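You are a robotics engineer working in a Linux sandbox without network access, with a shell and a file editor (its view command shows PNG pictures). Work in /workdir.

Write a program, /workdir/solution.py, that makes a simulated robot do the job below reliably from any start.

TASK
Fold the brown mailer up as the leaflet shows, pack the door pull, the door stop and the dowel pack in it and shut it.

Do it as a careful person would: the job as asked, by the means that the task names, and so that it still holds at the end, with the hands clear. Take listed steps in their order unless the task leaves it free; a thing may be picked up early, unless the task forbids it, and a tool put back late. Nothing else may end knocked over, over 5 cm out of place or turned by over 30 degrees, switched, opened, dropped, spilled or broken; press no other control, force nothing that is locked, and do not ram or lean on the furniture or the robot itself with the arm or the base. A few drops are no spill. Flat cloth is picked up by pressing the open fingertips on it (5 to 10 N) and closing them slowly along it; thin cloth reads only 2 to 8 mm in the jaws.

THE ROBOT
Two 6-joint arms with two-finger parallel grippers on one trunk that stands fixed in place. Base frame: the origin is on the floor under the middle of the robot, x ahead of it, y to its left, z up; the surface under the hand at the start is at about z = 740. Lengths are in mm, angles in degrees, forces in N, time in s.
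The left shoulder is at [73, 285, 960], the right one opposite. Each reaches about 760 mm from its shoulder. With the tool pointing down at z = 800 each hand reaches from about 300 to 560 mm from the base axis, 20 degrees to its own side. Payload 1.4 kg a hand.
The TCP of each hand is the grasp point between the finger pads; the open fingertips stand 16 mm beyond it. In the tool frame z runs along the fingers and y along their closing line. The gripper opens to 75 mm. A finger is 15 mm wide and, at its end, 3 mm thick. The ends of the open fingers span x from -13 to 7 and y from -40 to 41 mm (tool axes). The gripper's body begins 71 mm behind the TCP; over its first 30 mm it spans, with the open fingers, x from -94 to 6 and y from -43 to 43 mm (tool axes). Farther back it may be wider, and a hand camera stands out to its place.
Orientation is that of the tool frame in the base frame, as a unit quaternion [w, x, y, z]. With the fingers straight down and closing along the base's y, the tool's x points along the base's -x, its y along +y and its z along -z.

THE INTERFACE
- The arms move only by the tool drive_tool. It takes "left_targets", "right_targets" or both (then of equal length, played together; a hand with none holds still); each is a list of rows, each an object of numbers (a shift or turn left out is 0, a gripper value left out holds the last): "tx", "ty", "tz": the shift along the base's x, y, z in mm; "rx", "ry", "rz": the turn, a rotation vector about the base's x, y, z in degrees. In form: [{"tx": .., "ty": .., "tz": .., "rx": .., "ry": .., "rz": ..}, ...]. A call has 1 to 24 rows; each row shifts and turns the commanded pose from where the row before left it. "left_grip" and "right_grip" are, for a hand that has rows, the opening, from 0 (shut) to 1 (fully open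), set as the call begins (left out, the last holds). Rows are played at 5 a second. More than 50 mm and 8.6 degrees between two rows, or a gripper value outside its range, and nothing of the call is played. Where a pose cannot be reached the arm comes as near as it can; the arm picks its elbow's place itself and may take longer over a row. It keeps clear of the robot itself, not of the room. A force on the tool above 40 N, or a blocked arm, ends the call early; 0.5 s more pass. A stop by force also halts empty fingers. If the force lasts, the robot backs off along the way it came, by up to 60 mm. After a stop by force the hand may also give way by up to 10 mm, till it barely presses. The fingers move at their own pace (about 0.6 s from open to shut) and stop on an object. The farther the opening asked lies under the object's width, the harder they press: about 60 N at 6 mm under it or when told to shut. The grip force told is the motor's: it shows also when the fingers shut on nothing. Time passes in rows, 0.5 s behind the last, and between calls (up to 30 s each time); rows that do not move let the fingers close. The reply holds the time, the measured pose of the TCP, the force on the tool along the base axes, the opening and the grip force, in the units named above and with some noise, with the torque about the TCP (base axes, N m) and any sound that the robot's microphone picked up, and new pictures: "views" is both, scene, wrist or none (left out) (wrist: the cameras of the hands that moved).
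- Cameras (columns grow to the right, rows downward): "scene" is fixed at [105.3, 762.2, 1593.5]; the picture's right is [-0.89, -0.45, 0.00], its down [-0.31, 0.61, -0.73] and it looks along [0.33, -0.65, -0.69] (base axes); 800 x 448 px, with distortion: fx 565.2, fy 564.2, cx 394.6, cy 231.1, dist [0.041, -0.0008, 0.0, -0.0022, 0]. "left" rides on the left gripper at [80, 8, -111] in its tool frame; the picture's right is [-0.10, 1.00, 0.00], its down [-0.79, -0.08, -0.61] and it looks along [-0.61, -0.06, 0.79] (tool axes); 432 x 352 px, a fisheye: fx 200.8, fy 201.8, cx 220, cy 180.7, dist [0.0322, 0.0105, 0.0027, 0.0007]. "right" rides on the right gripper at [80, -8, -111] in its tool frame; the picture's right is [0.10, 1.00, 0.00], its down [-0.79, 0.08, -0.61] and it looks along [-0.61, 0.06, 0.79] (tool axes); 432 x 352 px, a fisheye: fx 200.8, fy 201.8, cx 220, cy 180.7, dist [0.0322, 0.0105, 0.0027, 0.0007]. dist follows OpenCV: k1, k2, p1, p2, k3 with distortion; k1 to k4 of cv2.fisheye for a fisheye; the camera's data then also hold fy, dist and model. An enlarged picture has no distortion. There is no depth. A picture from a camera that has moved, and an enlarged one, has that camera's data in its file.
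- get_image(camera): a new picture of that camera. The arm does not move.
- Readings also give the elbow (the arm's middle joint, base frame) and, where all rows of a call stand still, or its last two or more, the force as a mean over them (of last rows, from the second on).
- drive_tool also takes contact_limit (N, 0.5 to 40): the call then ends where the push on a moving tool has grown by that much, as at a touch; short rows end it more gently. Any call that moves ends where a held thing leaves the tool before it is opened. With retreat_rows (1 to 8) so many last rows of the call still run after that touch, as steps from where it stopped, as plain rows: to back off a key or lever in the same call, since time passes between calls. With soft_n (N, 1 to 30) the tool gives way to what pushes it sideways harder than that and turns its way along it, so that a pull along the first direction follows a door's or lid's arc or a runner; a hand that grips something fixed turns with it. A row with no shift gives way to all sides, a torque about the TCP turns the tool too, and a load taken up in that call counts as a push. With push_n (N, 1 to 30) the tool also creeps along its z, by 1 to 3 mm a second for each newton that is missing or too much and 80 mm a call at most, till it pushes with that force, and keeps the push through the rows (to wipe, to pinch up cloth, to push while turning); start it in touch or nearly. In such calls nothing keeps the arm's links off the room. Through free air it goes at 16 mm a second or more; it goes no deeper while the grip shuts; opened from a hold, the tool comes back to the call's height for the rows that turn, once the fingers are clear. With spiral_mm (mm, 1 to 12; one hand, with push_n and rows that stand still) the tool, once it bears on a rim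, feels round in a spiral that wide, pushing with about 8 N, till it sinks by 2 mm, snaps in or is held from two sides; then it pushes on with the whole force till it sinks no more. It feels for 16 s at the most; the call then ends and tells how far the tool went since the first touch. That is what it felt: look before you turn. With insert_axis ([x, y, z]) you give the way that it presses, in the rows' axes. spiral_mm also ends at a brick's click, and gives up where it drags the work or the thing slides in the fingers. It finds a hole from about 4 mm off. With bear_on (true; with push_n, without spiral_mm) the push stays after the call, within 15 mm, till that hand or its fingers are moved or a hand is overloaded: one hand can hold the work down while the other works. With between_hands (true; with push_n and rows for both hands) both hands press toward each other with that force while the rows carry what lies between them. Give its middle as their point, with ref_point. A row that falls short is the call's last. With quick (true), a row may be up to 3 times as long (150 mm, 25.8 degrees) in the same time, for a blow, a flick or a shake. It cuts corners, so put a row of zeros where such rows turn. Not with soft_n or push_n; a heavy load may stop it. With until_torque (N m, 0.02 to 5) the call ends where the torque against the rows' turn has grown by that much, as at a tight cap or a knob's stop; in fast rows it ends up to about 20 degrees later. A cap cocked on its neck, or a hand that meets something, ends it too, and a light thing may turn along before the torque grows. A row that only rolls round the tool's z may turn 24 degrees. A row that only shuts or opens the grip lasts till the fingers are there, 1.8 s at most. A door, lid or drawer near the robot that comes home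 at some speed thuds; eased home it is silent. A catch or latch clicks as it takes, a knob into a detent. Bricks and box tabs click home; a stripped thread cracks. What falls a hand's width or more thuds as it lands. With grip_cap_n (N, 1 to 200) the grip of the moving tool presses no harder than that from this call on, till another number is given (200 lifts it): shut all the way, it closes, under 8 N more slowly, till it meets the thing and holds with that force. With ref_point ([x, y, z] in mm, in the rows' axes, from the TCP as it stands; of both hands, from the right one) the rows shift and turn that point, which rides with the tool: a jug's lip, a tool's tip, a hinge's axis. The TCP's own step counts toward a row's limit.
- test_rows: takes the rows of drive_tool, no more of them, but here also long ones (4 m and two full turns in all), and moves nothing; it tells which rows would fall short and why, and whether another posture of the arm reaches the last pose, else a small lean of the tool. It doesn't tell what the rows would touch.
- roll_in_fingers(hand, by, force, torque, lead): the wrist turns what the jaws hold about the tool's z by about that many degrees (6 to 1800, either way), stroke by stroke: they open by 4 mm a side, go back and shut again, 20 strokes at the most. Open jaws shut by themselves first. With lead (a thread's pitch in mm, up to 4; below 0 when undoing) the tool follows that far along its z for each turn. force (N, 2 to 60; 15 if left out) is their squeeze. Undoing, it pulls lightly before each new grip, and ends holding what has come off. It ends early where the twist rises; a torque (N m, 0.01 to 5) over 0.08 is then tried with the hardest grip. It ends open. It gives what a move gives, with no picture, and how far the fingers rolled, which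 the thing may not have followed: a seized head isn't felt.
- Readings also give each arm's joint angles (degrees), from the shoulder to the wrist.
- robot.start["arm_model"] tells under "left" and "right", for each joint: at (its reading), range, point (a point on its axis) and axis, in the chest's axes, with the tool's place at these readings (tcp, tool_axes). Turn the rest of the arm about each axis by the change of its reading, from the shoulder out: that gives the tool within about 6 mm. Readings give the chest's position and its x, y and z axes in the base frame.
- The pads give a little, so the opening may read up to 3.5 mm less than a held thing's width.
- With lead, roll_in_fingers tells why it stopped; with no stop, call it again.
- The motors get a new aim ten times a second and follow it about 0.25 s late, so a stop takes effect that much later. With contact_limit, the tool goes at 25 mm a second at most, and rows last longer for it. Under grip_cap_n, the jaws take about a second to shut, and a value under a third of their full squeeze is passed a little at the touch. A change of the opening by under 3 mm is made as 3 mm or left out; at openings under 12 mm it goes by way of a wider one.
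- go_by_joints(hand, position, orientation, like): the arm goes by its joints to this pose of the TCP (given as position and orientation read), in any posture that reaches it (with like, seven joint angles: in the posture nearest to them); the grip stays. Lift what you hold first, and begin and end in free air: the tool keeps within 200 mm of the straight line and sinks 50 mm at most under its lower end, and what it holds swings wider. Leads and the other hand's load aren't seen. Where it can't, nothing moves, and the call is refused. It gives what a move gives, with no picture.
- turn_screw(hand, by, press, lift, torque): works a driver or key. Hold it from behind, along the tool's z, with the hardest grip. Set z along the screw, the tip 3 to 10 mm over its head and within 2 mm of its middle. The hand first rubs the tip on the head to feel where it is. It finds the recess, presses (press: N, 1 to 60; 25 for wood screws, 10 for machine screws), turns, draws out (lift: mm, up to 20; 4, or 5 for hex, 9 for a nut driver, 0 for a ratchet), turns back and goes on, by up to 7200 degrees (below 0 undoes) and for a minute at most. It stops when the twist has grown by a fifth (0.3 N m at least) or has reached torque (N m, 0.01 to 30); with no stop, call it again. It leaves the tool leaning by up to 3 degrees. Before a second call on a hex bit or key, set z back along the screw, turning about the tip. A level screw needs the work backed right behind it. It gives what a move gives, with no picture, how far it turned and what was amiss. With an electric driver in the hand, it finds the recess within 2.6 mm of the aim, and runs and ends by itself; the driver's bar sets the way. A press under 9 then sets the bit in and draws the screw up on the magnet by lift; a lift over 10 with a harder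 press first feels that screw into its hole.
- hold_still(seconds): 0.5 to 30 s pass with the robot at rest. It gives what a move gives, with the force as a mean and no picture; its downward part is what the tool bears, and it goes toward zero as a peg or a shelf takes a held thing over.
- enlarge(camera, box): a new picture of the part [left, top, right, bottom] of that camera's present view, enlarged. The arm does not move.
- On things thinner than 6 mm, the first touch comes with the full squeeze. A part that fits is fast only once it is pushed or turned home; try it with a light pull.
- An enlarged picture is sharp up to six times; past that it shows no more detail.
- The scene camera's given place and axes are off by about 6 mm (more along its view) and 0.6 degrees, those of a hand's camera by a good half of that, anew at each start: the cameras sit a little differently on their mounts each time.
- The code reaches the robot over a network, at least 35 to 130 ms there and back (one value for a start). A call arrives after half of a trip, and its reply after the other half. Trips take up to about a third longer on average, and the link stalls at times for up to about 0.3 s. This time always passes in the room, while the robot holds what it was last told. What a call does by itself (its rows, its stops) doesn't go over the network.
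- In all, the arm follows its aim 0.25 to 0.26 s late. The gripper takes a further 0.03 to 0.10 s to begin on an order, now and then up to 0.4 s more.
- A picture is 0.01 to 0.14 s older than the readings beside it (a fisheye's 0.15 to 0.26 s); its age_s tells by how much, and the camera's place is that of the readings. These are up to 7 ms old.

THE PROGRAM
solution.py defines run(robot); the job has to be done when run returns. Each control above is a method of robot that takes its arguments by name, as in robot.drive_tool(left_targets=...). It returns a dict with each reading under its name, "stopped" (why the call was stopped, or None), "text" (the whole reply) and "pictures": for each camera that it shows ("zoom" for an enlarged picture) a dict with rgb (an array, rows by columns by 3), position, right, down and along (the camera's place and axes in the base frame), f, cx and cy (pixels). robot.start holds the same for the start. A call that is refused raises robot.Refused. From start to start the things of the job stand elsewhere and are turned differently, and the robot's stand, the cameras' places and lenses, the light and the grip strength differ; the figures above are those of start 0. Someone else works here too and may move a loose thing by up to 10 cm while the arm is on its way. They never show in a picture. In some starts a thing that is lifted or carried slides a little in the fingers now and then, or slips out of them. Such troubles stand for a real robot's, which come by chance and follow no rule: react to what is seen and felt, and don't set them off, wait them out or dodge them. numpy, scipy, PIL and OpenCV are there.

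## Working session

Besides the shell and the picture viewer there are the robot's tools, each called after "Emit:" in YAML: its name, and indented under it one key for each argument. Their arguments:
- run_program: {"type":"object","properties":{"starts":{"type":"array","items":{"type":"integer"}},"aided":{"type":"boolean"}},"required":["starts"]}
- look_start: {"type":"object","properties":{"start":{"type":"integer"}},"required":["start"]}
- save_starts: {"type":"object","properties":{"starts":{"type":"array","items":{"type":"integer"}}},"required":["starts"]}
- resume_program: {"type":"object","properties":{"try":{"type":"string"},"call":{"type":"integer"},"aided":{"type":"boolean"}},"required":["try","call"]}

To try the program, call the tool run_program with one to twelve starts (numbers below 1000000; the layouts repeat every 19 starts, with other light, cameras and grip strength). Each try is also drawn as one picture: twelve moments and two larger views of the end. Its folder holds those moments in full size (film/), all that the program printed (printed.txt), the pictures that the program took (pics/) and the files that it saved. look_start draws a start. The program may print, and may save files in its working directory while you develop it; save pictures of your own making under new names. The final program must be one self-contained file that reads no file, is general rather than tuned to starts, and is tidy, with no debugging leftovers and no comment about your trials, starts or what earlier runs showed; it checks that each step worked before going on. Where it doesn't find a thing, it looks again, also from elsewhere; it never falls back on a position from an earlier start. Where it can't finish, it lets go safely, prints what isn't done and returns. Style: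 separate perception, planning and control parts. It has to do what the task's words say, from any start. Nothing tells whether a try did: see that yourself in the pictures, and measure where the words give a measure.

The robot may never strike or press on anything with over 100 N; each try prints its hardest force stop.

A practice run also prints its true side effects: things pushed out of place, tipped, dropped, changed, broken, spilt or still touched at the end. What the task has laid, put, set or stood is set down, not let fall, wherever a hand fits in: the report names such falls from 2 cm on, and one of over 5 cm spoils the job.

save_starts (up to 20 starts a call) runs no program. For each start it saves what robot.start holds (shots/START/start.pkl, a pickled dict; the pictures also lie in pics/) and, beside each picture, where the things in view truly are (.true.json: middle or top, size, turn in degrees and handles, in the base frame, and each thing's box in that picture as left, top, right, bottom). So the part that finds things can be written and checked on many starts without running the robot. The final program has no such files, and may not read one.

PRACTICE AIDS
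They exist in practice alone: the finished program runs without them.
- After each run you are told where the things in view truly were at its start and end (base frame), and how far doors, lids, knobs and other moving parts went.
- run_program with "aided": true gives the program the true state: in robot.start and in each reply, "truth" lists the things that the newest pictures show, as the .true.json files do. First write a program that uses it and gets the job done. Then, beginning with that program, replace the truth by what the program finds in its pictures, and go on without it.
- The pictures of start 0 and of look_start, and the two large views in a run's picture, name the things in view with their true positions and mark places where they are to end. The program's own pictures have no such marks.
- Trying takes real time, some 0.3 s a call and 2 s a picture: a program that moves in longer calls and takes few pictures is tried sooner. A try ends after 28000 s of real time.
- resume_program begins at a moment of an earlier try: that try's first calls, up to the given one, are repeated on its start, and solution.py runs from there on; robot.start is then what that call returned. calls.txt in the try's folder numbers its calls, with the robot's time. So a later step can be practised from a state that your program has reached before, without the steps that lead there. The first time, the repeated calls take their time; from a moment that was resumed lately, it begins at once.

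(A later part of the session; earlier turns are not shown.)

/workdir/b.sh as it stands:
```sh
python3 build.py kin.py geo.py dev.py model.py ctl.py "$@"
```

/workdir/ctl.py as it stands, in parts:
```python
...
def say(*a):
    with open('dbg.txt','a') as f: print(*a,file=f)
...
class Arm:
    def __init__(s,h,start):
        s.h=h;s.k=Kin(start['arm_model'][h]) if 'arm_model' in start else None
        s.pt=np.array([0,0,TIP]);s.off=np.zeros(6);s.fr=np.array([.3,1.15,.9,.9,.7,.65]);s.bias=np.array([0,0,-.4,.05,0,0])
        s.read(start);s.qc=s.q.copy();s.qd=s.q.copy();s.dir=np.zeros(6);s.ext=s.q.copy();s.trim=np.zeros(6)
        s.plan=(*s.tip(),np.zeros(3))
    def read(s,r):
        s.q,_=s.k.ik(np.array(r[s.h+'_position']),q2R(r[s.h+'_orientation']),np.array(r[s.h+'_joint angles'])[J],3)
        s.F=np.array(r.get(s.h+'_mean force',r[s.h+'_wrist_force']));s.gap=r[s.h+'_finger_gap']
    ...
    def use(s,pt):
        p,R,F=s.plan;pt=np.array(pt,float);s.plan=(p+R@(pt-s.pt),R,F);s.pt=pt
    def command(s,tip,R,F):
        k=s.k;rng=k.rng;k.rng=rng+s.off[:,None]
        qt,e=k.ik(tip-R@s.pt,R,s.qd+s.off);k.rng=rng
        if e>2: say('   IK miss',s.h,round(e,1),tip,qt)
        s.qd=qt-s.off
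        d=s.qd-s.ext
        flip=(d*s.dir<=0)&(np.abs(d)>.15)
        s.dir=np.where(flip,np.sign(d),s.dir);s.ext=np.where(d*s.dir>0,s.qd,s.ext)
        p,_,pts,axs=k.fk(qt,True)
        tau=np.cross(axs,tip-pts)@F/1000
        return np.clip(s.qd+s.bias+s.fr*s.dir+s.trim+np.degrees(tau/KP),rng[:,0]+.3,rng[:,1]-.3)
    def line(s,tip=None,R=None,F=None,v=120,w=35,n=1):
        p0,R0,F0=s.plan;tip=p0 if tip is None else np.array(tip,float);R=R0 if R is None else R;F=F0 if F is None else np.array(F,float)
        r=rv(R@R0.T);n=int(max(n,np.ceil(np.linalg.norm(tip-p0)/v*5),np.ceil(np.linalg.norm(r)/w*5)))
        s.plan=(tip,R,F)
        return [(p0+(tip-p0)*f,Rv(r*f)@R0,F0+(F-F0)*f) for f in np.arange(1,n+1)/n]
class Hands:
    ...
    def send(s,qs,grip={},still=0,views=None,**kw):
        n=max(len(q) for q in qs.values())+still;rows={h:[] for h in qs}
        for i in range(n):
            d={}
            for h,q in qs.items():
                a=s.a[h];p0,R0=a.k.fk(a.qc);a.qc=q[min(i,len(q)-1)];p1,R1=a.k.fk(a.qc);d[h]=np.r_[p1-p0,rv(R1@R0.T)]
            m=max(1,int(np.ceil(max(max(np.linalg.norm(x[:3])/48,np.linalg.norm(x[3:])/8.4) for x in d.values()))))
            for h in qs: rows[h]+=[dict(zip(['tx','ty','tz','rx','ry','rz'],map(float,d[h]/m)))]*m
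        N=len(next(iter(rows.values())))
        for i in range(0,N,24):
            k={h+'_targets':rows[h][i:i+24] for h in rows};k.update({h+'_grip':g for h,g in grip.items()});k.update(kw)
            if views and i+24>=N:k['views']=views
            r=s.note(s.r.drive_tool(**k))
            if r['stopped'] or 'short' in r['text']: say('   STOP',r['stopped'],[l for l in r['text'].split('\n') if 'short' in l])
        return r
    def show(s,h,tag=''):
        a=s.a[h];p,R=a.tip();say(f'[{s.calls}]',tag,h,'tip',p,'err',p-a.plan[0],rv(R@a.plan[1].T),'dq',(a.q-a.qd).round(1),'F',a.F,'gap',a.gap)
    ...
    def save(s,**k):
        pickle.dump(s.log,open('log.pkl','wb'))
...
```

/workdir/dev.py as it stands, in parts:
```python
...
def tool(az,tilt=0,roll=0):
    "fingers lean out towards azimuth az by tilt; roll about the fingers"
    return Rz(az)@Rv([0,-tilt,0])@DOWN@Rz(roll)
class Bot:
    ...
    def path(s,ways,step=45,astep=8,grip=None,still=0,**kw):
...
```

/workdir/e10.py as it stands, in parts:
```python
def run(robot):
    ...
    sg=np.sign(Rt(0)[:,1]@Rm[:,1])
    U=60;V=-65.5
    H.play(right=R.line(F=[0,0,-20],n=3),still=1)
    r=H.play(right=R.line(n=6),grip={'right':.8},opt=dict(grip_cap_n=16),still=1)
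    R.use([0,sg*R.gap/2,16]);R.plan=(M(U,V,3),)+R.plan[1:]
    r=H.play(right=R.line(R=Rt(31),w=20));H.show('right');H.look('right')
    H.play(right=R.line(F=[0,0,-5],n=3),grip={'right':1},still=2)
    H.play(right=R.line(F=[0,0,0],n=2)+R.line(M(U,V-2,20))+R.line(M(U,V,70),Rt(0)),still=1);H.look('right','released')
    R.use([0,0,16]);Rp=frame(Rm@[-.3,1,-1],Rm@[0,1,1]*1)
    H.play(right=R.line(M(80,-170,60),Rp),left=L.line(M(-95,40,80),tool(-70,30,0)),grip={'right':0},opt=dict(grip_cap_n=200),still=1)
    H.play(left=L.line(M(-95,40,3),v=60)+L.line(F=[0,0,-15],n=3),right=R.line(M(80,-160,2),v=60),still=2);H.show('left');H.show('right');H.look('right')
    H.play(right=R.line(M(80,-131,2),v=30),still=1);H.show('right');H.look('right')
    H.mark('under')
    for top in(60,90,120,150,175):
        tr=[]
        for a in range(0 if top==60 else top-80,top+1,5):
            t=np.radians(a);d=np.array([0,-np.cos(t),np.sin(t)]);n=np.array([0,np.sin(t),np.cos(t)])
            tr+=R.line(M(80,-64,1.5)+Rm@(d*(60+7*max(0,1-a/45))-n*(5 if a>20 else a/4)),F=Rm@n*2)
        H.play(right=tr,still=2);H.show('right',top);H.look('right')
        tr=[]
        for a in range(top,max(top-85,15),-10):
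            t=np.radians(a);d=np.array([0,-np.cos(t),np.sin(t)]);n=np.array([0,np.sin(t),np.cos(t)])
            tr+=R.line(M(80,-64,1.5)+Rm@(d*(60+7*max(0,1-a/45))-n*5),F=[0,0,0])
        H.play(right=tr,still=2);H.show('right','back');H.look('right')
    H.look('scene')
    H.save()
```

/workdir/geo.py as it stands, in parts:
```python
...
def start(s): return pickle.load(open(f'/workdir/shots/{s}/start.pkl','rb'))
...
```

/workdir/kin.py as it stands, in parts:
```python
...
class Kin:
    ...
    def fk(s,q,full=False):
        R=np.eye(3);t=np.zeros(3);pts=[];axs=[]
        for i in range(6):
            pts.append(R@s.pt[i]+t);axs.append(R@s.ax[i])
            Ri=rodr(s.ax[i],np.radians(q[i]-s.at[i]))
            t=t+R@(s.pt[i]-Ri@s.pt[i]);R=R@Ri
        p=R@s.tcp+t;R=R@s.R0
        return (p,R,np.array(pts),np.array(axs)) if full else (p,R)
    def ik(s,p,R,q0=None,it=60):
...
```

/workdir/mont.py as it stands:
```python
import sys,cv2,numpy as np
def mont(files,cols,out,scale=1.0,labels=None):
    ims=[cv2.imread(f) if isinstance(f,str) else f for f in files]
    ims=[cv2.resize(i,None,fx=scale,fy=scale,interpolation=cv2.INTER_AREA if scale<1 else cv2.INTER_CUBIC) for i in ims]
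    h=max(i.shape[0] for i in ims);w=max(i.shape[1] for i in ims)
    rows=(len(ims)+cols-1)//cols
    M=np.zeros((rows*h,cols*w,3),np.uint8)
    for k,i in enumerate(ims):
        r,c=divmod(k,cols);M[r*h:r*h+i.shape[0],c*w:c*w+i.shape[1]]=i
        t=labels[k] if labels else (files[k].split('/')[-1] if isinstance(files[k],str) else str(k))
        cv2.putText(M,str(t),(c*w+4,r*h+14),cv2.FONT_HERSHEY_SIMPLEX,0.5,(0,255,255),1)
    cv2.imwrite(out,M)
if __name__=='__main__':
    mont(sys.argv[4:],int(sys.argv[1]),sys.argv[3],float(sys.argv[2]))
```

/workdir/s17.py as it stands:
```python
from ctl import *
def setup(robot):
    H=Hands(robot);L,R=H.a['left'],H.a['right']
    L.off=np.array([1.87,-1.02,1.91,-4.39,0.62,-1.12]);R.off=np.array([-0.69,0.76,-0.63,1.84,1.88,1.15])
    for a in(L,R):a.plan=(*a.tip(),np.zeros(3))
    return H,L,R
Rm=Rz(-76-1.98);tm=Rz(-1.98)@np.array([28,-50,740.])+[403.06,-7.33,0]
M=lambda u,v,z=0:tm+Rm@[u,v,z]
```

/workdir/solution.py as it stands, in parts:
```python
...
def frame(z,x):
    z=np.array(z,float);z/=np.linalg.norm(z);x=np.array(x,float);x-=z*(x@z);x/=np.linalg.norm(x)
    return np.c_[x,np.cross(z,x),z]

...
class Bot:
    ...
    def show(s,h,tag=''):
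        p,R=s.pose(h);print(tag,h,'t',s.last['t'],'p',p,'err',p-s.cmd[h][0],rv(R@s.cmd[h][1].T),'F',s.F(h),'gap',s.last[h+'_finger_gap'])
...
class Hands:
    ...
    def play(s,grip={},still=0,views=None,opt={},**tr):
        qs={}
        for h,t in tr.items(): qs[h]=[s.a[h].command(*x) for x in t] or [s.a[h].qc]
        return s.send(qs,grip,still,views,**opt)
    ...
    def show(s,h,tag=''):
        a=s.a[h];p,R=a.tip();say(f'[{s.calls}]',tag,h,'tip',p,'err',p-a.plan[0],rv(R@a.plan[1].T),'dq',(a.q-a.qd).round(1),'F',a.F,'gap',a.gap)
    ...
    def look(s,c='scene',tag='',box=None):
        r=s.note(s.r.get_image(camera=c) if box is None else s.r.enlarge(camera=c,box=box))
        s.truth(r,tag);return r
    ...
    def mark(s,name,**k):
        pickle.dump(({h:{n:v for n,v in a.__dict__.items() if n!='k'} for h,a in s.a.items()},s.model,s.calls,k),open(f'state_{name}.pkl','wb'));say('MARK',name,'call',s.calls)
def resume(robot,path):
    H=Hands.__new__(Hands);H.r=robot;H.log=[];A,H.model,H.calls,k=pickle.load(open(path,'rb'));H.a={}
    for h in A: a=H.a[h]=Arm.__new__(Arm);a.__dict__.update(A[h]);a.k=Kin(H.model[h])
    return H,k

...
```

```bash
cd /workdir; cat > d.sh <<'EOF'
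cat $(ls -d runs/* | tail -1)/dbg.txt | cut -c1-${1:-200} | head -${2:-60}
EOF
python3 - <<'EOF'
t=open('ctl.py').read()
t=t.replace("if e>2: say('   IK miss',s.h,round(e,1),tip,qt)","if e>2: say('   IK miss',s.h,round(e,1),tip,qt)\n        if e>15: raise RuntimeError('IK')")
open('ctl.py','w').write(t)
from geo import *
from dev import *
s=start(17);k=Kin(s['arm_model']['right'])
q,e=k.ik(np.array([400,-300,800.]),tool(0,0,0));print(q,e)
p,R,pts,axs=k.fk(q,True);print(pts,'\n',axs.round(2))
try:
    import matplotlib;print(matplotlib.__version__)
except Exception as e:print(e)
EOF
python3 mont.py 2 1 tmp/m.png runs/015_start17/pics/*_scene.png runs/013_start17/pics/*0_scene.png; ls runs/015_start17/film
```

```text
[ -0.   35.  101.4  43.6  90.   -0. ] 0.024817892924001314
[[  60.  -300.   919.1]
 [  80.  -300.   960. ]
 [ 231.5 -300.  1176.2]
 [ 444.  -300.  1040.2]
 [ 483.5 -300.   966.3]
 [ 443.9 -300.   930.9]] 
 [[ 0.  0.  1.]
 [ 0.  1.  0.]
 [ 0.  1.  0.]
 [ 0.  1.  0.]
 [-1.  0. -0.]
 [ 0. -0. -1.]]
No module named 'matplotlib'
00_0s.png
01_7s.png
02_7s.png
03_19s.png
04_25s.png
05_25s.png
06_36s.png
07_36s.png
08_47s.png
09_47s.png
10_47s.png
11_47s.png
```

View /workdir/runs/015_start17/film.png

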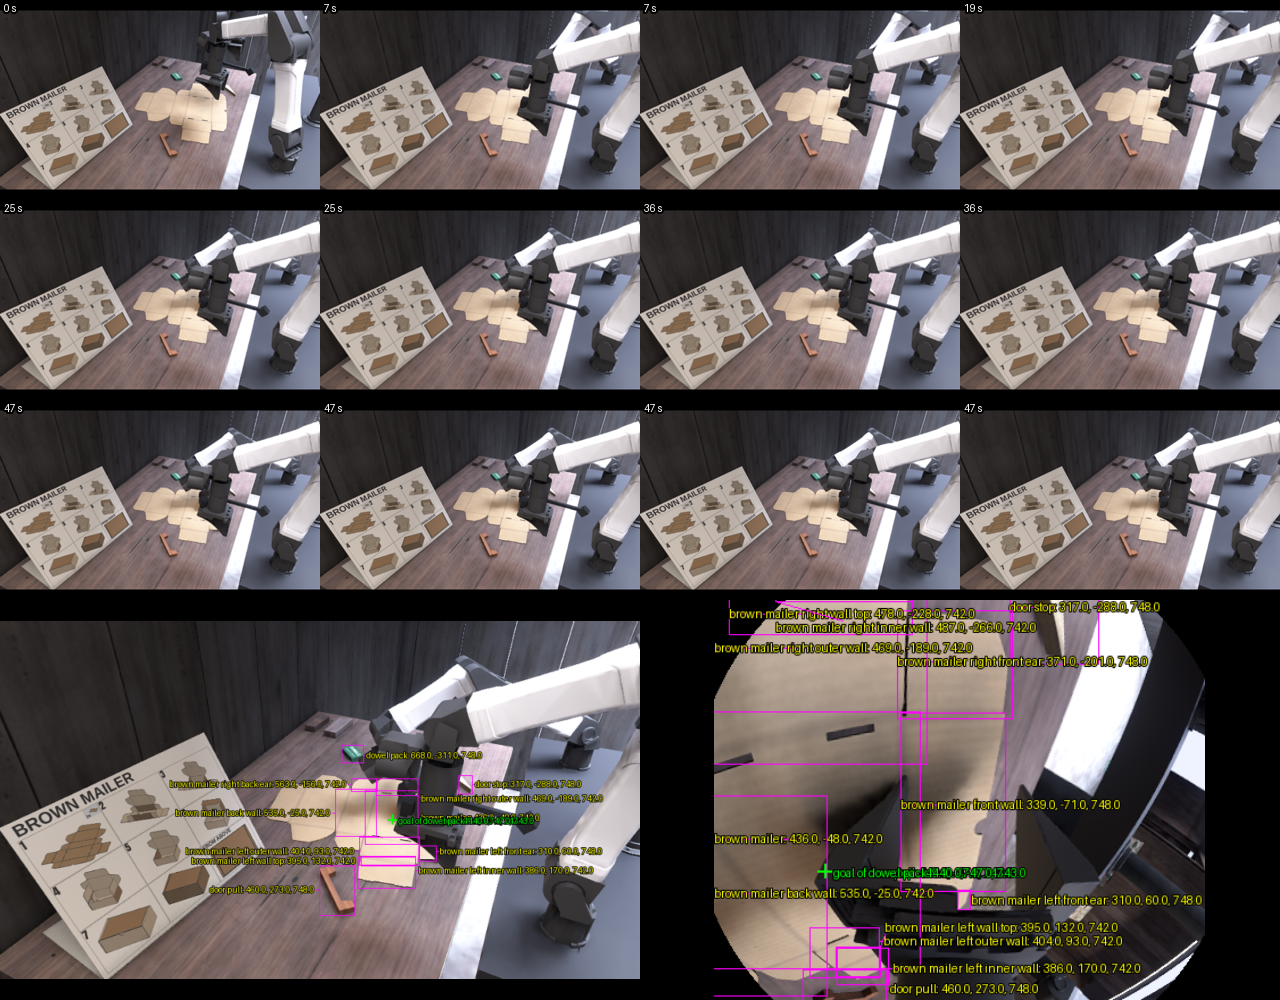

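```bash
cd /workdir; cat > dry.py <<'EOF'
"dry run of solution.py: a kinematic robot that follows its commands"
import sys,os,pickle,numpy as np
sys.path.insert(0,'/workdir')
from dev import *
from geo import start
class Fake:
    class Refused(Exception):pass
    def __init__(s,n): s.start=start(n)
    def __getattr__(s,n): return lambda **k:{'stopped':None,'text':'','right_gripper_force':0,'left_gripper_force':0,'right_wrist_torque':0}
os.chdir('/workdir/tmp');open('dbg.txt','w').close()
g={};exec(open('/workdir/solution.py').read(),g)
Q={'left':[],'right':[]};old=g['Arm'].command
def cmd(s,*a):
    q=old(s,*a);s.q=s.qd.copy();Q[s.h].append(q);return q
g['Arm'].command=cmd
try:g['run'](Fake(int(sys.argv[1]) if len(sys.argv)>1 else 17))
except RuntimeError as e:print('FAIL',e);os.system('tail -4 dbg.txt | cut -c1-200')
for h in Q:
    if Q[h]:print(h,np.min(Q[h],0),np.max(Q[h],0))
os.system('grep -c "IK miss" dbg.txt')
EOF
sed -i 's/Rp=frame(Rm@\[-.3,1,-1\],Rm@\[0,1,1\]\*1)/Rp=tool(55,35,0)/' e10.py; sh b.sh s17.py e10.py; python3 dry.py
```

```text
0
left [  2.6  -2.5  92.4  16.4  69.6 -36.3] [ 27.6  50.3 121.6  61.5  87.4  -0.2]
right [ 17.6  -9.9  72.  -26.4  66.9 -77.6] [ 38.5  63.6 161.6  79.6  88.8 -28.8]
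```

Emit:
resume_program:
  try: "014_start17"
  call: 5
  aided: true

```text
start 17: the program ran to its end; ended at 69 s after 33 calls; force stops 1, the hardest at 49 N; side effects: none; picture: runs/017_start17/film.png
truly, at the start (base frame, mm): brown mailer middle [428.0, -50.0, 741.0], turned -76.0 degrees; door pull middle [460.0, 273.0, 748.0], turned -46.0 degrees; brown mailer inside top [432.0, -50.0, 743.0], turned -76.0 degrees; door stop middle [317.0, -288.0, 748.0], turned 139.0 degrees; dowel pack middle [668.0, -311.0, 748.0], turned 138.0 degrees; brown mailer left front ear middle [300.0, 56.0, 741.0], turned to -0.0 degrees (shut 90.0, open 0.0); brown mailer left wall top middle [385.0, 129.0, 741.0], turned to 0.0 degrees (shut 90.0, open 0.0); brown mailer left outer wall middle [394.0, 90.0, 741.0], turned to 0.0 degrees (shut 90.0, open 0.0); brown mailer left inner wall middle [375.0, 167.0, 741.0], turned to 0.0 degrees (shut 90.0, open 0.0); brown mailer front wall middle [331.0, -74.0, 741.0], turned to 0.0 degrees (shut 90.0, open 0.0); brown mailer left back ear middle [493.0, 103.0, 741.0], turned to 0.0 degrees (shut 90.0, open 0.0); brown mailer right front ear middle [363.0, -204.0, 741.0], turned to -0.0 degrees (shut 90.0, open 0.0); brown mailer back wall middle [526.0, -27.0, 741.0], turned to -0.0 degrees (shut 90.0, open 0.0); brown mailer right outer wall middle [462.0, -191.0, 741.0], turned to 0.0 degrees (shut 90.0, open 0.0); brown mailer right wall top middle [472.0, -230.0, 741.0], turned to 0.0 degrees (shut 90.0, open 0.0); brown mailer left lid wing middle [593.0, 118.0, 741.0], turned to 0.0 degrees (shut 90.0, open 0.0)
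truly, at the end (base frame, mm): brown mailer middle [438.0, -47.0, 742.0], turned -75.0 degrees; door pull middle [460.0, 273.0, 748.0], turned -46.0 degrees; brown mailer inside top [442.0, -46.0, 743.0], turned -75.0 degrees; door stop middle [317.0, -288.0, 748.0], turned 139.0 degrees; dowel pack middle [668.0, -311.0, 748.0], turned 138.0 degrees; brown mailer left outer wall middle [401.0, 93.0, 742.0], turned to -0.0 degrees (shut 90.0, open 0.0); brown mailer left back ear middle [500.0, 107.0, 742.0], turned to 0.0 degrees (shut 90.0, open 0.0); brown mailer right front ear middle [376.0, -202.0, 748.0], turned to 0.0 degrees (shut 90.0, open 0.0); brown mailer left wall top middle [391.0, 132.0, 742.0], turned to 0.0 degrees (shut 90.0, open 0.0); brown mailer front wall middle [342.0, -72.0, 749.0], turned to 11.2 degrees (shut 90.0, open 0.0); brown mailer left inner wall middle [381.0, 170.0, 742.0], turned to 0.0 degrees (shut 90.0, open 0.0); brown mailer back wall middle [535.0, -22.0, 742.0], turned to -0.0 degrees (shut 90.0, open 0.0); brown mailer right outer wall middle [474.0, -187.0, 742.0], turned to -0.0 degrees (shut 90.0, open 0.0); brown mailer left front ear middle [309.0, 58.0, 748.0], turned to 0.0 degrees (shut 90.0, open 0.0); brown mailer right wall top middle [485.0, -226.0, 742.0], turned to 0.0 degrees (shut 90.0, open 0.0); brown mailer left lid wing middle [600.0, 124.0, 742.0], turned to 0.0 degrees (shut 90.0, open 0.0)
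truly, parts that move: brown mailer left front ear turns from 90 (shut) to 0 (open) degrees: -0 at the start, -0 to -0 on the way, 0 at the end; brown mailer left wall top turns from 90 (shut) to 0 (open) degrees: 0 at the start, 0 to 0 on the way, 0 at the end; brown mailer left outer wall turns from 90 (shut) to 0 (open) degrees: 0 at the start, 0 to 0 on the way, -0 at the end; brown mailer left inner wall turns from 90 (shut) to 0 (open) degrees: 0 at the start, 0 to 0 on the way, 0 at the end; brown mailer front wall turns from 90 (shut) to 0 (open) degrees: 0 at the start, 0 to 33.4 on the way, 11.2 at the end; brown mailer left back ear turns from 90 (shut) to 0 (open) degrees: 0 at the start, 0 to 0 on the way, 0 at the end; brown mailer right front ear turns from 90 (shut) to 0 (open) degrees: -0 at the start, -0 to -0 on the way, 0 at the end; brown mailer back wall turns from 90 (shut) to 0 (open) degrees: -0 at the start, -0 to -0 on the way, -0 at the end
```

```bash
cd /workdir; sh d.sh 200
```

```text
[8]  right tip [ 374.4 -134.1  739.5] err [-3.3 -3.6 -3.5] [-1.5  0.3  0.1] dq [ 0.3  0.6  0.4 -0.   0.9  0.7] F [-4.4 -1.5 18.4] gap 68.8
[9]  TRUTH [([427.0, -51.0, 742.0], -76.0, 0)] front=33.4
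[12] released TRUTH [([427.0, -51.0, 742.0], -76.0, 0)] front=9.7
   STOP stopped in row 7 (right hand): the force on the tool passed its limit at 49 N (the readings are from after the stop); the commanded pose is now the measured one []
[14]  left tip [445.7  45.7 759.2] err [-2.9  2.7 16.2] [0.7 1.1 0.1] dq [-0.1 -2.1 -1.1  4.5  0.   0. ] F [ 0.8 -0.3 -0.6] gap 0.0
[14]  right tip [ 279.4 -172.1  744. ] err [-10.1  -2.3   2. ] [-0.6  2.1  0.2] dq [ 0.2 -2.1  0.1  4.1 -0.2  0.1] F [ 0.1 -0.3  0.4] gap 0.0
[15]  TRUTH [([427.0, -51.0, 742.0], -76.0, 0)] front=9.7
[16]  right tip [ 311.5 -164.1  746. ] err [-6.3 -0.3  4. ] [-0.7  2.   0.1] dq [ 0.4 -1.8 -0.9  4.6  0.2  0.4] F [-2.6  0.2  0.2] gap 0.0
[17]  TRUTH [([432.0, -49.0, 742.0], -76.0, 0)] front=9.9
MARK under call 17
[18] 60 right tip [ 365.9 -153.3  811.7] err [16.1  3.7 20.7] [ 0.4 -2.9  0. ] dq [ 0.  -2.4 -2.5  2.1  0.5 -0.4] F [-0.6  0.9 -1.5] gap 0.0
[19]  TRUTH [([438.0, -47.0, 742.0], -75.0, 0)] front=11.2
[20] back right tip [ 316.2 -166.2  763.4] err [-6.8 -3.5  4.7] [-1.1  2.  -0.7] dq [ 0.2 -2.1 -0.7  4.9  0.8  0.7] F [ 0.1 -0.9  1.4] gap 0.0
[21]  TRUTH [([438.0, -47.0, 742.0], -75.0, 0)] front=11.2
[22] 90 right tip [ 390.9 -148.9  815. ] err [12.4  2.  13.5] [-0.3 -2.2 -0.2] dq [ 0.2 -1.2 -1.9  1.   1.1 -0.1] F [-2.6 -0.   0.2] gap 0.0
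[23]  TRUTH [([438.0, -47.0, 742.0], -75.0, 0)] front=11.2
[24] back right tip [ 317.3 -166.3  762.1] err [-5.7 -3.6  3.5] [-1.4  2.  -0.7] dq [ 0.3 -1.6 -1.   4.8  1.1  0.6] F [ 0.3 -0.8  1.6] gap 0.0
[25]  TRUTH [([438.0, -47.0, 742.0], -75.0, 0)] front=11.2
[26] 120 right tip [ 415.2 -145.3  805.4] err [ 6.7 -0.8  9.4] [-1.  -0.9 -0.2] dq [ 0.2 -0.9 -1.6  2.   1.3 -0.3] F [-2.7 -0.   0.1] gap 0.0
[27]  TRUTH [([438.0, -47.0, 742.0], -75.0, 0)] front=11.2
[28] back right tip [ 330.  -162.2  780.3] err [-4.7 -2.   3.6] [-1.3  2.1 -0.9] dq [ 0.5 -1.1 -1.4  4.5  1.1  1. ] F [ 0.4 -0.6  1.4] gap 0.0
[29]  TRUTH [([438.0, -47.0, 742.0], -75.0, 0)] front=11.2
[30] 150 right tip [ 428.9 -142.2  780.6] err [-2.9 -2.7  4.8] [-1.6  0.8 -0.2] dq [ 0.4 -1.  -0.8  3.1  1.5 -0.1] F [-2.6 -0.5  0.7] gap 0.0
[31]  TRUTH [([438.0, -47.0, 742.0], -75.0, 0)] front=11.2
[32] back right tip [ 353.7 -158.2  802.8] err [-5.  -3.1  6.6] [-1.3  1.3 -0.7] dq [ 0.4 -1.8 -0.9  4.1  1.2  0.5] F [ 2.2 -0.2 -0.6] gap 0.0
[33]  TRUTH [([438.0, -47.0, 742.0], -75.0, 0)] front=11.2
[34] 175 right tip [ 432.  -141.9  751.7] err [-9.4 -4.4  0. ] [-2.   2.5 -0.2] dq [ 0.4 -0.6 -0.7  4.3  1.3  0. ] F [-2.3 -0.8  0.8] gap 0.0
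[35]  TRUTH [([438.0, -47.0, 742.0], -75.0, 0)] front=11.2
[36] back right tip [ 379.6 -151.7  809.6] err [-4.1 -1.9  7.8] [-1.2  1.5 -0.9] dq [ 0.4 -1.4 -1.4  4.4  1.2  0.9] F [ 2.1 -0.1 -0.7] gap 0.0
[37]  TRUTH [([438.0, -47.0, 742.0], -75.0, 0)] front=11.2
[38]  TRUTH [([438.0, -47.0, 742.0], -75.0, 0)] front=11.2
```

```bash
cd /workdir; python3 - <<'EOF'
t=open('ctl.py').read()
t=t.replace("            if r['stopped'] or 'short' in r['text']: say('   STOP',r['stopped'],[l for l in r['text'].split('\\n') if 'short' in l])",
"            if r['stopped'] or 'short' in r['text']:\n                say('   STOP',r['stopped'],[l for l in r['text'].split('\\n') if 'short' in l]);s.save();raise RuntimeError('stop')")
open('ctl.py','w').write(t)
t=open('e10.py').read()
t=t.replace("R.use([0,0,16]);Rp","R.use([6.5,0,16]);Rp").replace("left=L.line(M(-95,40,3),v=60)+L.line(F=[0,0,-15],n=3),right=R.line(M(80,-160,2),v=60)","left=L.line(M(-95,40,12),v=60)+L.line(M(-95,40,5),v=20)+L.line(F=[0,0,-15],n=3),right=R.line(M(80,-160,12),v=60)+R.line(M(80,-160,2),v=20)")
t=t.replace("M(80,-131,2)","M(80,-126,2)").replace("60+7*max","56+6*max")
open('e10.py','w').write(t)
EOF
sh b.sh s17.py e10.py; python3 dry.py
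```

```text
0
left [  2.6  -2.5  92.4  16.7  69.6 -36.3] [ 27.6  50.  121.6  61.5  87.4  -0.2]
right [ 18.2  -9.7  72.  -24.9  67.1 -77.6] [ 38.5  63.6 160.5  79.6  88.8 -28. ]
```

Emit:
resume_program:
  try: "014_start17"
  call: 5
  aided: true

```text
start 17: the program ran to its end; ended at 70 s after 33 calls; force stops 0; side effects: fittings is still touched; picture: runs/018_start17/film.png
truly, at the start (base frame, mm): brown mailer middle [428.0, -50.0, 741.0], turned -76.0 degrees; door pull middle [460.0, 273.0, 748.0], turned -46.0 degrees; brown mailer inside top [432.0, -50.0, 743.0], turned -76.0 degrees; door stop middle [317.0, -288.0, 748.0], turned 139.0 degrees; dowel pack middle [668.0, -311.0, 748.0], turned 138.0 degrees; brown mailer left front ear middle [300.0, 56.0, 741.0], turned to -0.0 degrees (shut 90.0, open 0.0); brown mailer left wall top middle [385.0, 129.0, 741.0], turned to 0.0 degrees (shut 90.0, open 0.0); brown mailer left outer wall middle [394.0, 90.0, 741.0], turned to 0.0 degrees (shut 90.0, open 0.0); brown mailer left inner wall middle [375.0, 167.0, 741.0], turned to 0.0 degrees (shut 90.0, open 0.0); brown mailer front wall middle [331.0, -74.0, 741.0], turned to 0.0 degrees (shut 90.0, open 0.0); brown mailer left back ear middle [493.0, 103.0, 741.0], turned to 0.0 degrees (shut 90.0, open 0.0); brown mailer right front ear middle [363.0, -204.0, 741.0], turned to -0.0 degrees (shut 90.0, open 0.0); brown mailer back wall middle [526.0, -27.0, 741.0], turned to -0.0 degrees (shut 90.0, open 0.0); brown mailer right outer wall middle [462.0, -191.0, 741.0], turned to 0.0 degrees (shut 90.0, open 0.0); brown mailer right wall top middle [472.0, -230.0, 741.0], turned to 0.0 degrees (shut 90.0, open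 0.0); brown mailer left lid wing middle [593.0, 118.0, 741.0], turned to 0.0 degrees (shut 90.0, open 0.0)
truly, at the end (base frame, mm): brown mailer middle [439.0, -51.0, 741.0], turned -71.0 degrees; door pull middle [460.0, 273.0, 748.0], turned -46.0 degrees; brown mailer inside top [442.0, -50.0, 743.0], turned -71.0 degrees; door stop middle [317.0, -288.0, 748.0], turned 139.0 degrees; dowel pack middle [668.0, -311.0, 748.0], turned 138.0 degrees; brown mailer left outer wall middle [393.0, 86.0, 742.0], turned to 0.0 degrees (shut 90.0, open 0.0); brown mailer left back ear middle [490.0, 107.0, 742.0], turned to 0.0 degrees (shut 90.0, open 0.0); brown mailer left wall top middle [380.0, 124.0, 742.0], turned to -0.0 degrees (shut 90.0, open 0.0); brown mailer right front ear middle [388.0, -209.0, 748.0], turned to 0.0 degrees (shut 90.0, open 0.0); brown mailer front wall middle [344.0, -83.0, 748.0], turned to 10.5 degrees (shut 90.0, open 0.0); brown mailer back wall middle [534.0, -19.0, 741.0], turned to 0.0 degrees (shut 90.0, open 0.0); brown mailer left inner wall middle [367.0, 161.0, 742.0], turned to -0.0 degrees (shut 90.0, open 0.0); brown mailer right outer wall middle [485.0, -189.0, 742.0], turned to -0.0 degrees (shut 90.0, open 0.0); brown mailer left front ear middle [303.0, 44.0, 748.0], turned to 0.0 degrees (shut 90.0, open 0.0); brown mailer right wall top middle [497.0, -226.0, 742.0], turned to -0.0 degrees (shut 90.0, open 0.0); brown mailer left lid wing middle [589.0, 131.0, 742.0], turned to 0.0 degrees (shut 90.0, open 0.0)
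truly, parts that move: brown mailer left front ear turns from 90 (shut) to 0 (open) degrees: -0 at the start, -0 to -0 on the way, 0 at the end; brown mailer left wall top turns from 90 (shut) to 0 (open) degrees: 0 at the start, 0 to 0 on the way, -0 at the end; brown mailer left outer wall turns from 90 (shut) to 0 (open) degrees: 0 at the start, 0 to 0 on the way, 0 at the end; brown mailer left inner wall turns from 90 (shut) to 0 (open) degrees: 0 at the start, 0 to 0 on the way, -0 at the end; brown mailer front wall turns from 90 (shut) to 0 (open) degrees: 0 at the start, 0 to 33.4 on the way, 10.5 at the end; brown mailer left back ear turns from 90 (shut) to 0 (open) degrees: 0 at the start, 0 to 0 on the way, 0 at the end; brown mailer right front ear turns from 90 (shut) to 0 (open) degrees: -0 at the start, -0 to -0 on the way, 0 at the end; brown mailer back wall turns from 90 (shut) to 0 (open) degrees: -0 at the start, -0 to -0 on the way, 0 at the end
```

```bash
cd /workdir; sh d.sh 200
```

```text
[8]  right tip [ 374.4 -134.1  739.5] err [-3.3 -3.6 -3.5] [-1.5  0.3  0.1] dq [ 0.3  0.6  0.4 -0.   0.9  0.7] F [-4.4 -1.5 18.4] gap 68.8
[9]  TRUTH [([427.0, -51.0, 742.0], -76.0, 0)] front=33.4
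[12] released TRUTH [([428.0, -50.0, 742.0], -76.0, 0)] front=9.8
[14]  left tip [444.9  46.8 741.6] err [-3.8  3.9 -3.4] [ 0.9  0.6 -0. ] dq [ 0.   0.1  0.3  0.6  0.5 -0.2] F [ 0.6  1.4 19.7] gap 0.0
[14]  right tip [ 287.1 -170.6  740.2] err [-2.3 -0.8 -1.8] [-0.4  0.5  0.1] dq [ 0.2  0.3 -0.   0.4  0.2 -0. ] F [0.  0.6 1.9] gap 0.0
[15]  TRUTH [([427.0, -49.0, 741.0], -77.0, 0)] front=9.8
[16]  right tip [ 288.8 -170.   738.9] err [-33.9  -7.3  -3.1] [-0.7  7.5 -0.3] dq [-0.2 -1.9  0.7  8.2 -1.8  1. ] F [-11.6  -8.3  25. ] gap 0.0
[17]  TRUTH [([427.0, -49.0, 741.0], -77.0, 0)] front=9.8
MARK under call 17
[18] 60 right tip [ 371.7 -149.   801.8] err [19.9  7.5 14.3] [ 1.7 -4.3  0.7] dq [-0.2 -0.8 -1.2 -2.4 -0.6 -0.6] F [-0.1  0.8 -1.9] gap 0.0
[19]  TRUTH [([438.0, -51.0, 741.0], -72.0, 0)] front=12.8
[20] back right tip [ 324.9 -163.8  755.8] err [-2.3 -2.  -1.3] [-0.2  0.6 -0.3] dq [-0.3  0.1  0.1  0.5 -0.1  0. ] F [ 0.1 -0.7  1.3] gap 0.0
[21]  TRUTH [([438.0, -51.0, 741.0], -72.0, 0)] front=12.8
[22] 90 right tip [ 396.2 -146.5  805.8] err [17.7  4.4  8.3] [ 0.7 -3.8  0. ] dq [ 0.  -0.  -0.7 -3.   0.5 -0.3] F [-2.5  0.2  0.1] gap 0.0
[23]  TRUTH [([439.0, -51.0, 741.0], -71.0, 0)] front=10.5
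[24] back right tip [ 326.2 -163.8  754.5] err [-0.9 -2.  -2.6] [-0.1  0.6 -0.4] dq [-0.4  0.6 -0.  -0.  -0.1  0.1] F [ 0.6 -0.8  1.2] gap 0.0
[25]  TRUTH [([439.0, -51.0, 741.0], -71.0, 0)] front=10.5
[26] 120 right tip [ 418.3 -143.6  796.6] err [11.7  1.3  4.1] [ 0.1 -2.4  0.2] dq [-0.1  0.2 -0.6 -1.7  0.5 -0.6] F [-2.6  0.1  0.3] gap 0.0
[27]  TRUTH [([439.0, -51.0, 741.0], -71.0, 0)] front=10.5
[28] back right tip [ 338.5 -159.7  771.5] err [ 0.7 -0.1 -2.6] [-0.2  0.4 -0.6] dq [ 0.1  0.8 -0.3 -0.2  0.4  0.6] F [ 0.2 -0.4  1.4] gap 0.0
[29]  TRUTH [([439.0, -51.0, 741.0], -71.0, 0)] front=10.5
[30] 150 right tip [ 431.9 -141.3  773. ] err [ 3.5 -1.  -0.8] [-0.4 -0.8  0.1] dq [-0.1  0.3 -0.1 -0.7  0.4 -0.5] F [-2.6 -0.4  0.8] gap 0.0
[31]  TRUTH [([439.0, -51.0, 741.0], -71.0, 0)] front=10.5
[32] back right tip [ 360.1 -155.1  793.1] err [ 0.1 -0.3  0.7] [-0.1 -0.2 -0.1] dq [ 0.1 -0.2  0.1  0.   0.2  0. ] F [ 2.3 -0.1 -0.8] gap 0.0
[33]  TRUTH [([439.0, -51.0, 741.0], -71.0, 0)] front=10.5
[34] 175 right tip [ 433.6 -140.1  745.8] err [-3.9 -1.8 -5.6] [-0.9  0.8  0.1] dq [ 0.2  0.7  0.   0.4  0.6 -0.2] F [-2.1 -0.3  0.9] gap 0.0
[35]  TRUTH [([439.0, -51.0, 741.0], -71.0, 0)] front=10.5
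[36] back right tip [ 383.4 -149.7  798.7] err [0.1 0.2 1. ] [-0.1 -0.1 -0.1] dq [ 0.2 -0.2 -0.   0.1  0.3  0.2] F [ 2.2  0.4 -0.4] gap 0.0
[37]  TRUTH [([439.0, -51.0, 741.0], -71.0, 0)] front=10.5
[38]  TRUTH [([439.0, -51.0, 741.0], -71.0, 0)] front=10.5
```

```bash
cd /workdir
cat > e10.py <<'EOF'
def run(robot):
    H,k=resume(robot,'/workdir/runs/014_start17/state_pressed.pkl');L,R=H.a['left'],H.a['right']
    def Rt(a):
        t=np.radians(a);return frame(Rm@[0,-np.sin(t),-np.cos(t)],Rm@[1,0,0])
    sg=np.sign(Rt(0)[:,1]@Rm[:,1])
    U=60;V=-65.5
    H.play(right=R.line(F=[0,0,-20],n=3),still=1)
    r=H.play(right=R.line(n=6),grip={'right':.8},opt=dict(grip_cap_n=16),still=1)
    R.use([0,sg*R.gap/2,16]);R.plan=(M(U,V,3),)+R.plan[1:]
    r=H.play(right=R.line(R=Rt(31),w=20));H.show('right');H.look('right')
    H.play(right=R.line(F=[0,0,-5],n=3),grip={'right':1},still=2)
    H.play(right=R.line(F=[0,0,0],n=2)+R.line(M(U,V-2,20))+R.line(M(U,V,70),Rt(0)),still=1);H.look('right','released')
    R.use([0,-sg*37.5,16]);Rp=Rt(-30);U=85
    H.play(right=R.line(M(U,-150,60),Rp),left=L.line(M(-95,40,80),tool(-70,30,0)),opt=dict(grip_cap_n=200),still=1)
    H.play(left=L.line(M(-95,40,12),v=60)+L.line(M(-95,40,5),v=20)+L.line(F=[0,0,-25],n=3),right=R.line(M(U,-150,14),v=60)+R.line(M(U,-150,6),v=20),still=2);H.show('left');H.show('right')
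    H.play(right=R.line(M(U,-132,6),v=30)+R.line(F=Rm@[0,3,1],n=2),still=1);H.show('right');H.look('right')
    H.mark('under')
    def P(a):
        t=np.radians(a);d=np.array([0,-np.cos(t),np.sin(t)]);n=np.array([0,np.sin(t),np.cos(t)])
        return M(U,-64,1.5)+Rm@(d*np.interp(a,[10,60],[68,60])-n*np.interp(a,[10,60],[7,2])),d,n
    a0=10
    for top in(30,60,90,120,150,175):
        tr=[]
        for a in range(a0,top+1,5):
            p,d,n=P(a);tr+=R.line(p,F=Rm@(n*2-d*np.interp(a,[20,50],[3,0])))
        H.play(right=tr,still=2);H.show('right',top);H.look('right')
        tr=[];a0=top
        if top==30:continue
        a0=int(top*.6-15)
        for a in range(top,a0-1,-10):
            tr+=R.line(P(a)[0],F=[0,0,0])
        H.play(right=tr+R.line(P(a0)[0]-P(a0)[2]@Rm.T*3),still=2);H.show('right','back');H.look('right')
    H.look('scene')
    H.save()
EOF
sh b.sh s17.py e10.py; python3 dry.py
```

```text
0
left [  2.6  -2.5  92.4  16.7  69.6 -36.3] [ 27.6  53.2 121.6  61.5  87.4  -0.2]
right [ 31.2  -0.5  72.  -18.3  75.5 -77.6] [ 43.3  63.6 153.1  79.6 103.6 -63.7]
```

Emit:
resume_program:
  try: "014_start17"
  call: 5
  aided: true

```text
start 17: the program crashed; ended at 34 s after 10 calls; force stops 1, the hardest at 60 N; side effects: fittings is still touched; picture: runs/019_start17/film.png
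truly, at the start (base frame, mm): brown mailer middle [428.0, -50.0, 741.0], turned -76.0 degrees; door pull middle [460.0, 273.0, 748.0], turned -46.0 degrees; brown mailer inside top [432.0, -50.0, 743.0], turned -76.0 degrees; door stop middle [317.0, -288.0, 748.0], turned 139.0 degrees; dowel pack middle [668.0, -311.0, 748.0], turned 138.0 degrees; brown mailer left front ear middle [300.0, 56.0, 741.0], turned to -0.0 degrees (shut 90.0, open 0.0); brown mailer left wall top middle [385.0, 129.0, 741.0], turned to 0.0 degrees (shut 90.0, open 0.0); brown mailer left outer wall middle [394.0, 90.0, 741.0], turned to 0.0 degrees (shut 90.0, open 0.0); brown mailer left inner wall middle [375.0, 167.0, 741.0], turned to 0.0 degrees (shut 90.0, open 0.0); brown mailer front wall middle [331.0, -74.0, 741.0], turned to 0.0 degrees (shut 90.0, open 0.0); brown mailer left back ear middle [493.0, 103.0, 741.0], turned to 0.0 degrees (shut 90.0, open 0.0); brown mailer right front ear middle [363.0, -204.0, 741.0], turned to -0.0 degrees (shut 90.0, open 0.0); brown mailer back wall middle [526.0, -27.0, 741.0], turned to -0.0 degrees (shut 90.0, open 0.0); brown mailer right outer wall middle [462.0, -191.0, 741.0], turned to 0.0 degrees (shut 90.0, open 0.0); brown mailer right wall top middle [472.0, -230.0, 741.0], turned to 0.0 degrees (shut 90.0, open 0.0); brown mailer left lid wing middle [593.0, 118.0, 741.0], turned to 0.0 degrees (shut 90.0, open 0.0)
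truly, at the end (base frame, mm): brown mailer middle [428.0, -48.0, 741.0], turned -76.0 degrees; door pull middle [460.0, 273.0, 748.0], turned -46.0 degrees; brown mailer inside top [432.0, -47.0, 743.0], turned -76.0 degrees; door stop middle [317.0, -288.0, 748.0], turned 139.0 degrees; dowel pack middle [668.0, -311.0, 748.0], turned 138.0 degrees; brown mailer left outer wall middle [393.0, 92.0, 742.0], turned to 0.0 degrees (shut 90.0, open 0.0); brown mailer right front ear middle [364.0, -202.0, 748.0], turned to 0.0 degrees (shut 90.0, open 0.0); brown mailer left back ear middle [492.0, 105.0, 742.0], turned to 0.1 degrees (shut 90.0, open 0.0); brown mailer front wall middle [331.0, -72.0, 748.0], turned to 10.0 degrees (shut 90.0, open 0.0); brown mailer left wall top middle [384.0, 131.0, 742.0], turned to -0.0 degrees (shut 90.0, open 0.0); brown mailer back wall middle [526.0, -24.0, 741.0], turned to 0.0 degrees (shut 90.0, open 0.0); brown mailer left inner wall middle [375.0, 169.0, 742.0], turned to -0.0 degrees (shut 90.0, open 0.0); brown mailer right outer wall middle [462.0, -189.0, 742.0], turned to 0.0 degrees (shut 90.0, open 0.0); brown mailer left front ear middle [300.0, 58.0, 748.0], turned to 0.0 degrees (shut 90.0, open 0.0); brown mailer right wall top middle [472.0, -228.0, 742.0], turned to 0.0 degrees (shut 90.0, open 0.0); brown mailer left lid wing middle [592.0, 120.0, 742.0], turned to 0.0 degrees (shut 90.0, open 0.0)
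truly, parts that move: brown mailer left front ear turns from 90 (shut) to 0 (open) degrees: -0 at the start, -0 to -0 on the way, 0 at the end; brown mailer left wall top turns from 90 (shut) to 0 (open) degrees: 0 at the start, 0 to 0 on the way, -0 at the end; brown mailer left outer wall turns from 90 (shut) to 0 (open) degrees: 0 at the start, 0 to 0 on the way, 0 at the end; brown mailer left inner wall turns from 90 (shut) to 0 (open) degrees: 0 at the start, 0 to 0 on the way, -0 at the end; brown mailer front wall turns from 90 (shut) to 0 (open) degrees: 0 at the start, 0 to 33.6 on the way, 10 at the end; brown mailer left back ear turns from 90 (shut) to 0 (open) degrees: 0 at the start, 0 to 0.1 on the way, 0.1 at the end; brown mailer right front ear turns from 90 (shut) to 0 (open) degrees: -0 at the start, -0 to -0 on the way, 0 at the end; brown mailer back wall turns from 90 (shut) to 0 (open) degrees: -0 at the start, -0 to -0 on the way, 0 at the end
Traceback (most recent call last):
  File "solution.py", line 285, in run
    H.play(right=R.line(M(U,-132,6),v=30)+R.line(F=Rm@[0,3,1],n=2),still=1);H.show('right');H.look('right')
    ~~~~~~^^^^^^^^^^^^^^^^^^^^^^^^^^^^^^^^^^^^^^^^^^^^^^^^^^^^^^^^^^^^^^^^^
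  File "solution.py", line 220, in play
    return s.send(qs,grip,still,views,**opt)
           ~~~~~~^^^^^^^^^^^^^^^^^^^^^^^^^^^
  File "solution.py", line 235, in send
    say('   STOP',r['stopped'],[l for l in r['text'].split('\n') if 'short' in l]);s.save();raise RuntimeError('stop')
                                                                                            ^^^^^^^^^^^^^^^^^^^^^^^^^^
RuntimeError: stop
```

```bash
cd /workdir; sh d.sh 200
```

```text
[8]  right tip [ 374.6 -133.3  739.3] err [-3.2 -2.7 -3.7] [-1.1  0.3  0.8] dq [ 0.3  0.4  0.6 -0.2  0.9  0. ] F [-4.4 -0.3 18.5] gap 69.1
[9]  TRUTH [([427.0, -51.0, 741.0], -76.0, 0)] front=33.6
[12] released TRUTH [([427.0, -51.0, 742.0], -76.0, 0)] front=9.4
[14]  left tip [439.1  51.6 736. ] err [-9.5  8.7 -9. ] [ 1.9  1.5 -0.1] dq [-0.   0.4  1.   1.   0.8 -0.5] F [ 0.4  1.3 27.3] gap 0.0
[14]  right tip [ 298.4 -173.6  745.4] err [-1.9 -0.9 -0.6] [ 0.   0.  -0.3] dq [ 0.2 -0.1  0.4 -0.2  0.2  0.5] F [ 0.1 -0.1  1.3] gap 75.0
   STOP stopped in row 5 (left hand): the force on the tool passed its limit at 60 N (the readings are from after the stop); the commanded pose is now the measured one []
```

```bash
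cd /workdir; sed -i 's/M(-95,40,/M(-70,25,/g; s/tool(-70,30,0)/tool(-70,20,0)/; s/F=\[0,0,-25\]/F=[0,0,-17]/' e10.py; sh b.sh s17.py e10.py; python3 dry.py
```

```text
0
left [  3.1  -2.1  77.1  31.9  77.5 -32.4] [ 33.9  56.8 121.3  62.1  87.9   0.5]
right [ 31.2  -0.5  72.  -18.3  75.5 -77.6] [ 43.3  63.6 153.1  79.6 103.6 -63.7]
```

Emit:
resume_program:
  try: "014_start17"
  call: 5
  aided: true

```text
start 17: the program ran to its end; ended at 71 s after 34 calls; force stops 0; side effects: fittings is still touched; picture: runs/020_start17/film.png
truly, at the start (base frame, mm): brown mailer middle [428.0, -50.0, 741.0], turned -76.0 degrees; door pull middle [460.0, 273.0, 748.0], turned -46.0 degrees; brown mailer inside top [432.0, -50.0, 743.0], turned -76.0 degrees; door stop middle [317.0, -288.0, 748.0], turned 139.0 degrees; dowel pack middle [668.0, -311.0, 748.0], turned 138.0 degrees; brown mailer left front ear middle [300.0, 56.0, 741.0], turned to -0.0 degrees (shut 90.0, open 0.0); brown mailer left wall top middle [385.0, 129.0, 741.0], turned to 0.0 degrees (shut 90.0, open 0.0); brown mailer left outer wall middle [394.0, 90.0, 741.0], turned to 0.0 degrees (shut 90.0, open 0.0); brown mailer left inner wall middle [375.0, 167.0, 741.0], turned to 0.0 degrees (shut 90.0, open 0.0); brown mailer front wall middle [331.0, -74.0, 741.0], turned to 0.0 degrees (shut 90.0, open 0.0); brown mailer left back ear middle [493.0, 103.0, 741.0], turned to 0.0 degrees (shut 90.0, open 0.0); brown mailer right front ear middle [363.0, -204.0, 741.0], turned to -0.0 degrees (shut 90.0, open 0.0); brown mailer back wall middle [526.0, -27.0, 741.0], turned to -0.0 degrees (shut 90.0, open 0.0); brown mailer right outer wall middle [462.0, -191.0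, 741.0], turned to 0.0 degrees (shut 90.0, open 0.0); brown mailer right wall top middle [472.0, -230.0, 741.0], turned to 0.0 degrees (shut 90.0, open 0.0); brown mailer left lid wing middle [593.0, 118.0, 741.0], turned to 0.0 degrees (shut 90.0, open 0.0)
truly, at the end (base frame, mm): brown mailer middle [434.0, -52.0, 741.0], turned -73.0 degrees; door pull middle [460.0, 273.0, 748.0], turned -46.0 degrees; brown mailer inside top [438.0, -51.0, 743.0], turned -73.0 degrees; door stop middle [317.0, -288.0, 748.0], turned 139.0 degrees; dowel pack middle [668.0, -311.0, 748.0], turned 138.0 degrees; brown mailer left outer wall middle [392.0, 86.0, 742.0], turned to 0.0 degrees (shut 90.0, open 0.0); brown mailer left back ear middle [490.0, 105.0, 742.0], turned to 0.0 degrees (shut 90.0, open 0.0); brown mailer back wall middle [531.0, -23.0, 741.0], turned to 0.0 degrees (shut 90.0, open 0.0); brown mailer right front ear middle [379.0, -209.0, 749.0], turned to 0.0 degrees (shut 90.0, open 0.0); brown mailer left wall top middle [380.0, 125.0, 742.0], turned to -0.0 degrees (shut 90.0, open 0.0); brown mailer right outer wall middle [477.0, -191.0, 742.0], turned to 0.0 degrees (shut 90.0, open 0.0); brown mailer front wall middle [339.0, -81.0, 749.0], turned to 11.5 degrees (shut 90.0, open 0.0); brown mailer left front ear middle [301.0, 47.0, 748.0], turned to 0.0 degrees (shut 90.0, open 0.0); brown mailer left inner wall middle [369.0, 162.0, 742.0], turned to -0.0 degrees (shut 90.0, open 0.0); brown mailer right wall top middle [488.0, -229.0, 742.0], turned to -0.0 degrees (shut 90.0, open 0.0); brown mailer right inner wall middle [500.0, -267.0, 742.0], turned to -0.0 degrees (shut 90.0, open 0.0)
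truly, parts that move: brown mailer left front ear turns from 90 (shut) to 0 (open) degrees: -0 at the start, -0 to -0 on the way, 0 at the end; brown mailer left wall top turns from 90 (shut) to 0 (open) degrees: 0 at the start, 0 to 0 on the way, -0 at the end; brown mailer left outer wall turns from 90 (shut) to 0 (open) degrees: 0 at the start, 0 to 0 on the way, 0 at the end; brown mailer left inner wall turns from 90 (shut) to 0 (open) degrees: 0 at the start, 0 to 0 on the way, -0 at the end; brown mailer front wall turns from 90 (shut) to 0 (open) degrees: 0 at the start, 0 to 33.6 on the way, 11.5 at the end; brown mailer left back ear turns from 90 (shut) to 0 (open) degrees: 0 at the start, 0 to 0 on the way, 0 at the end; brown mailer right front ear turns from 90 (shut) to 0 (open) degrees: -0 at the start, -0 to -0 on the way, 0 at the end; brown mailer back wall turns from 90 (shut) to 0 (open) degrees: -0 at the start, -0 to -0 on the way, 0 at the end
```

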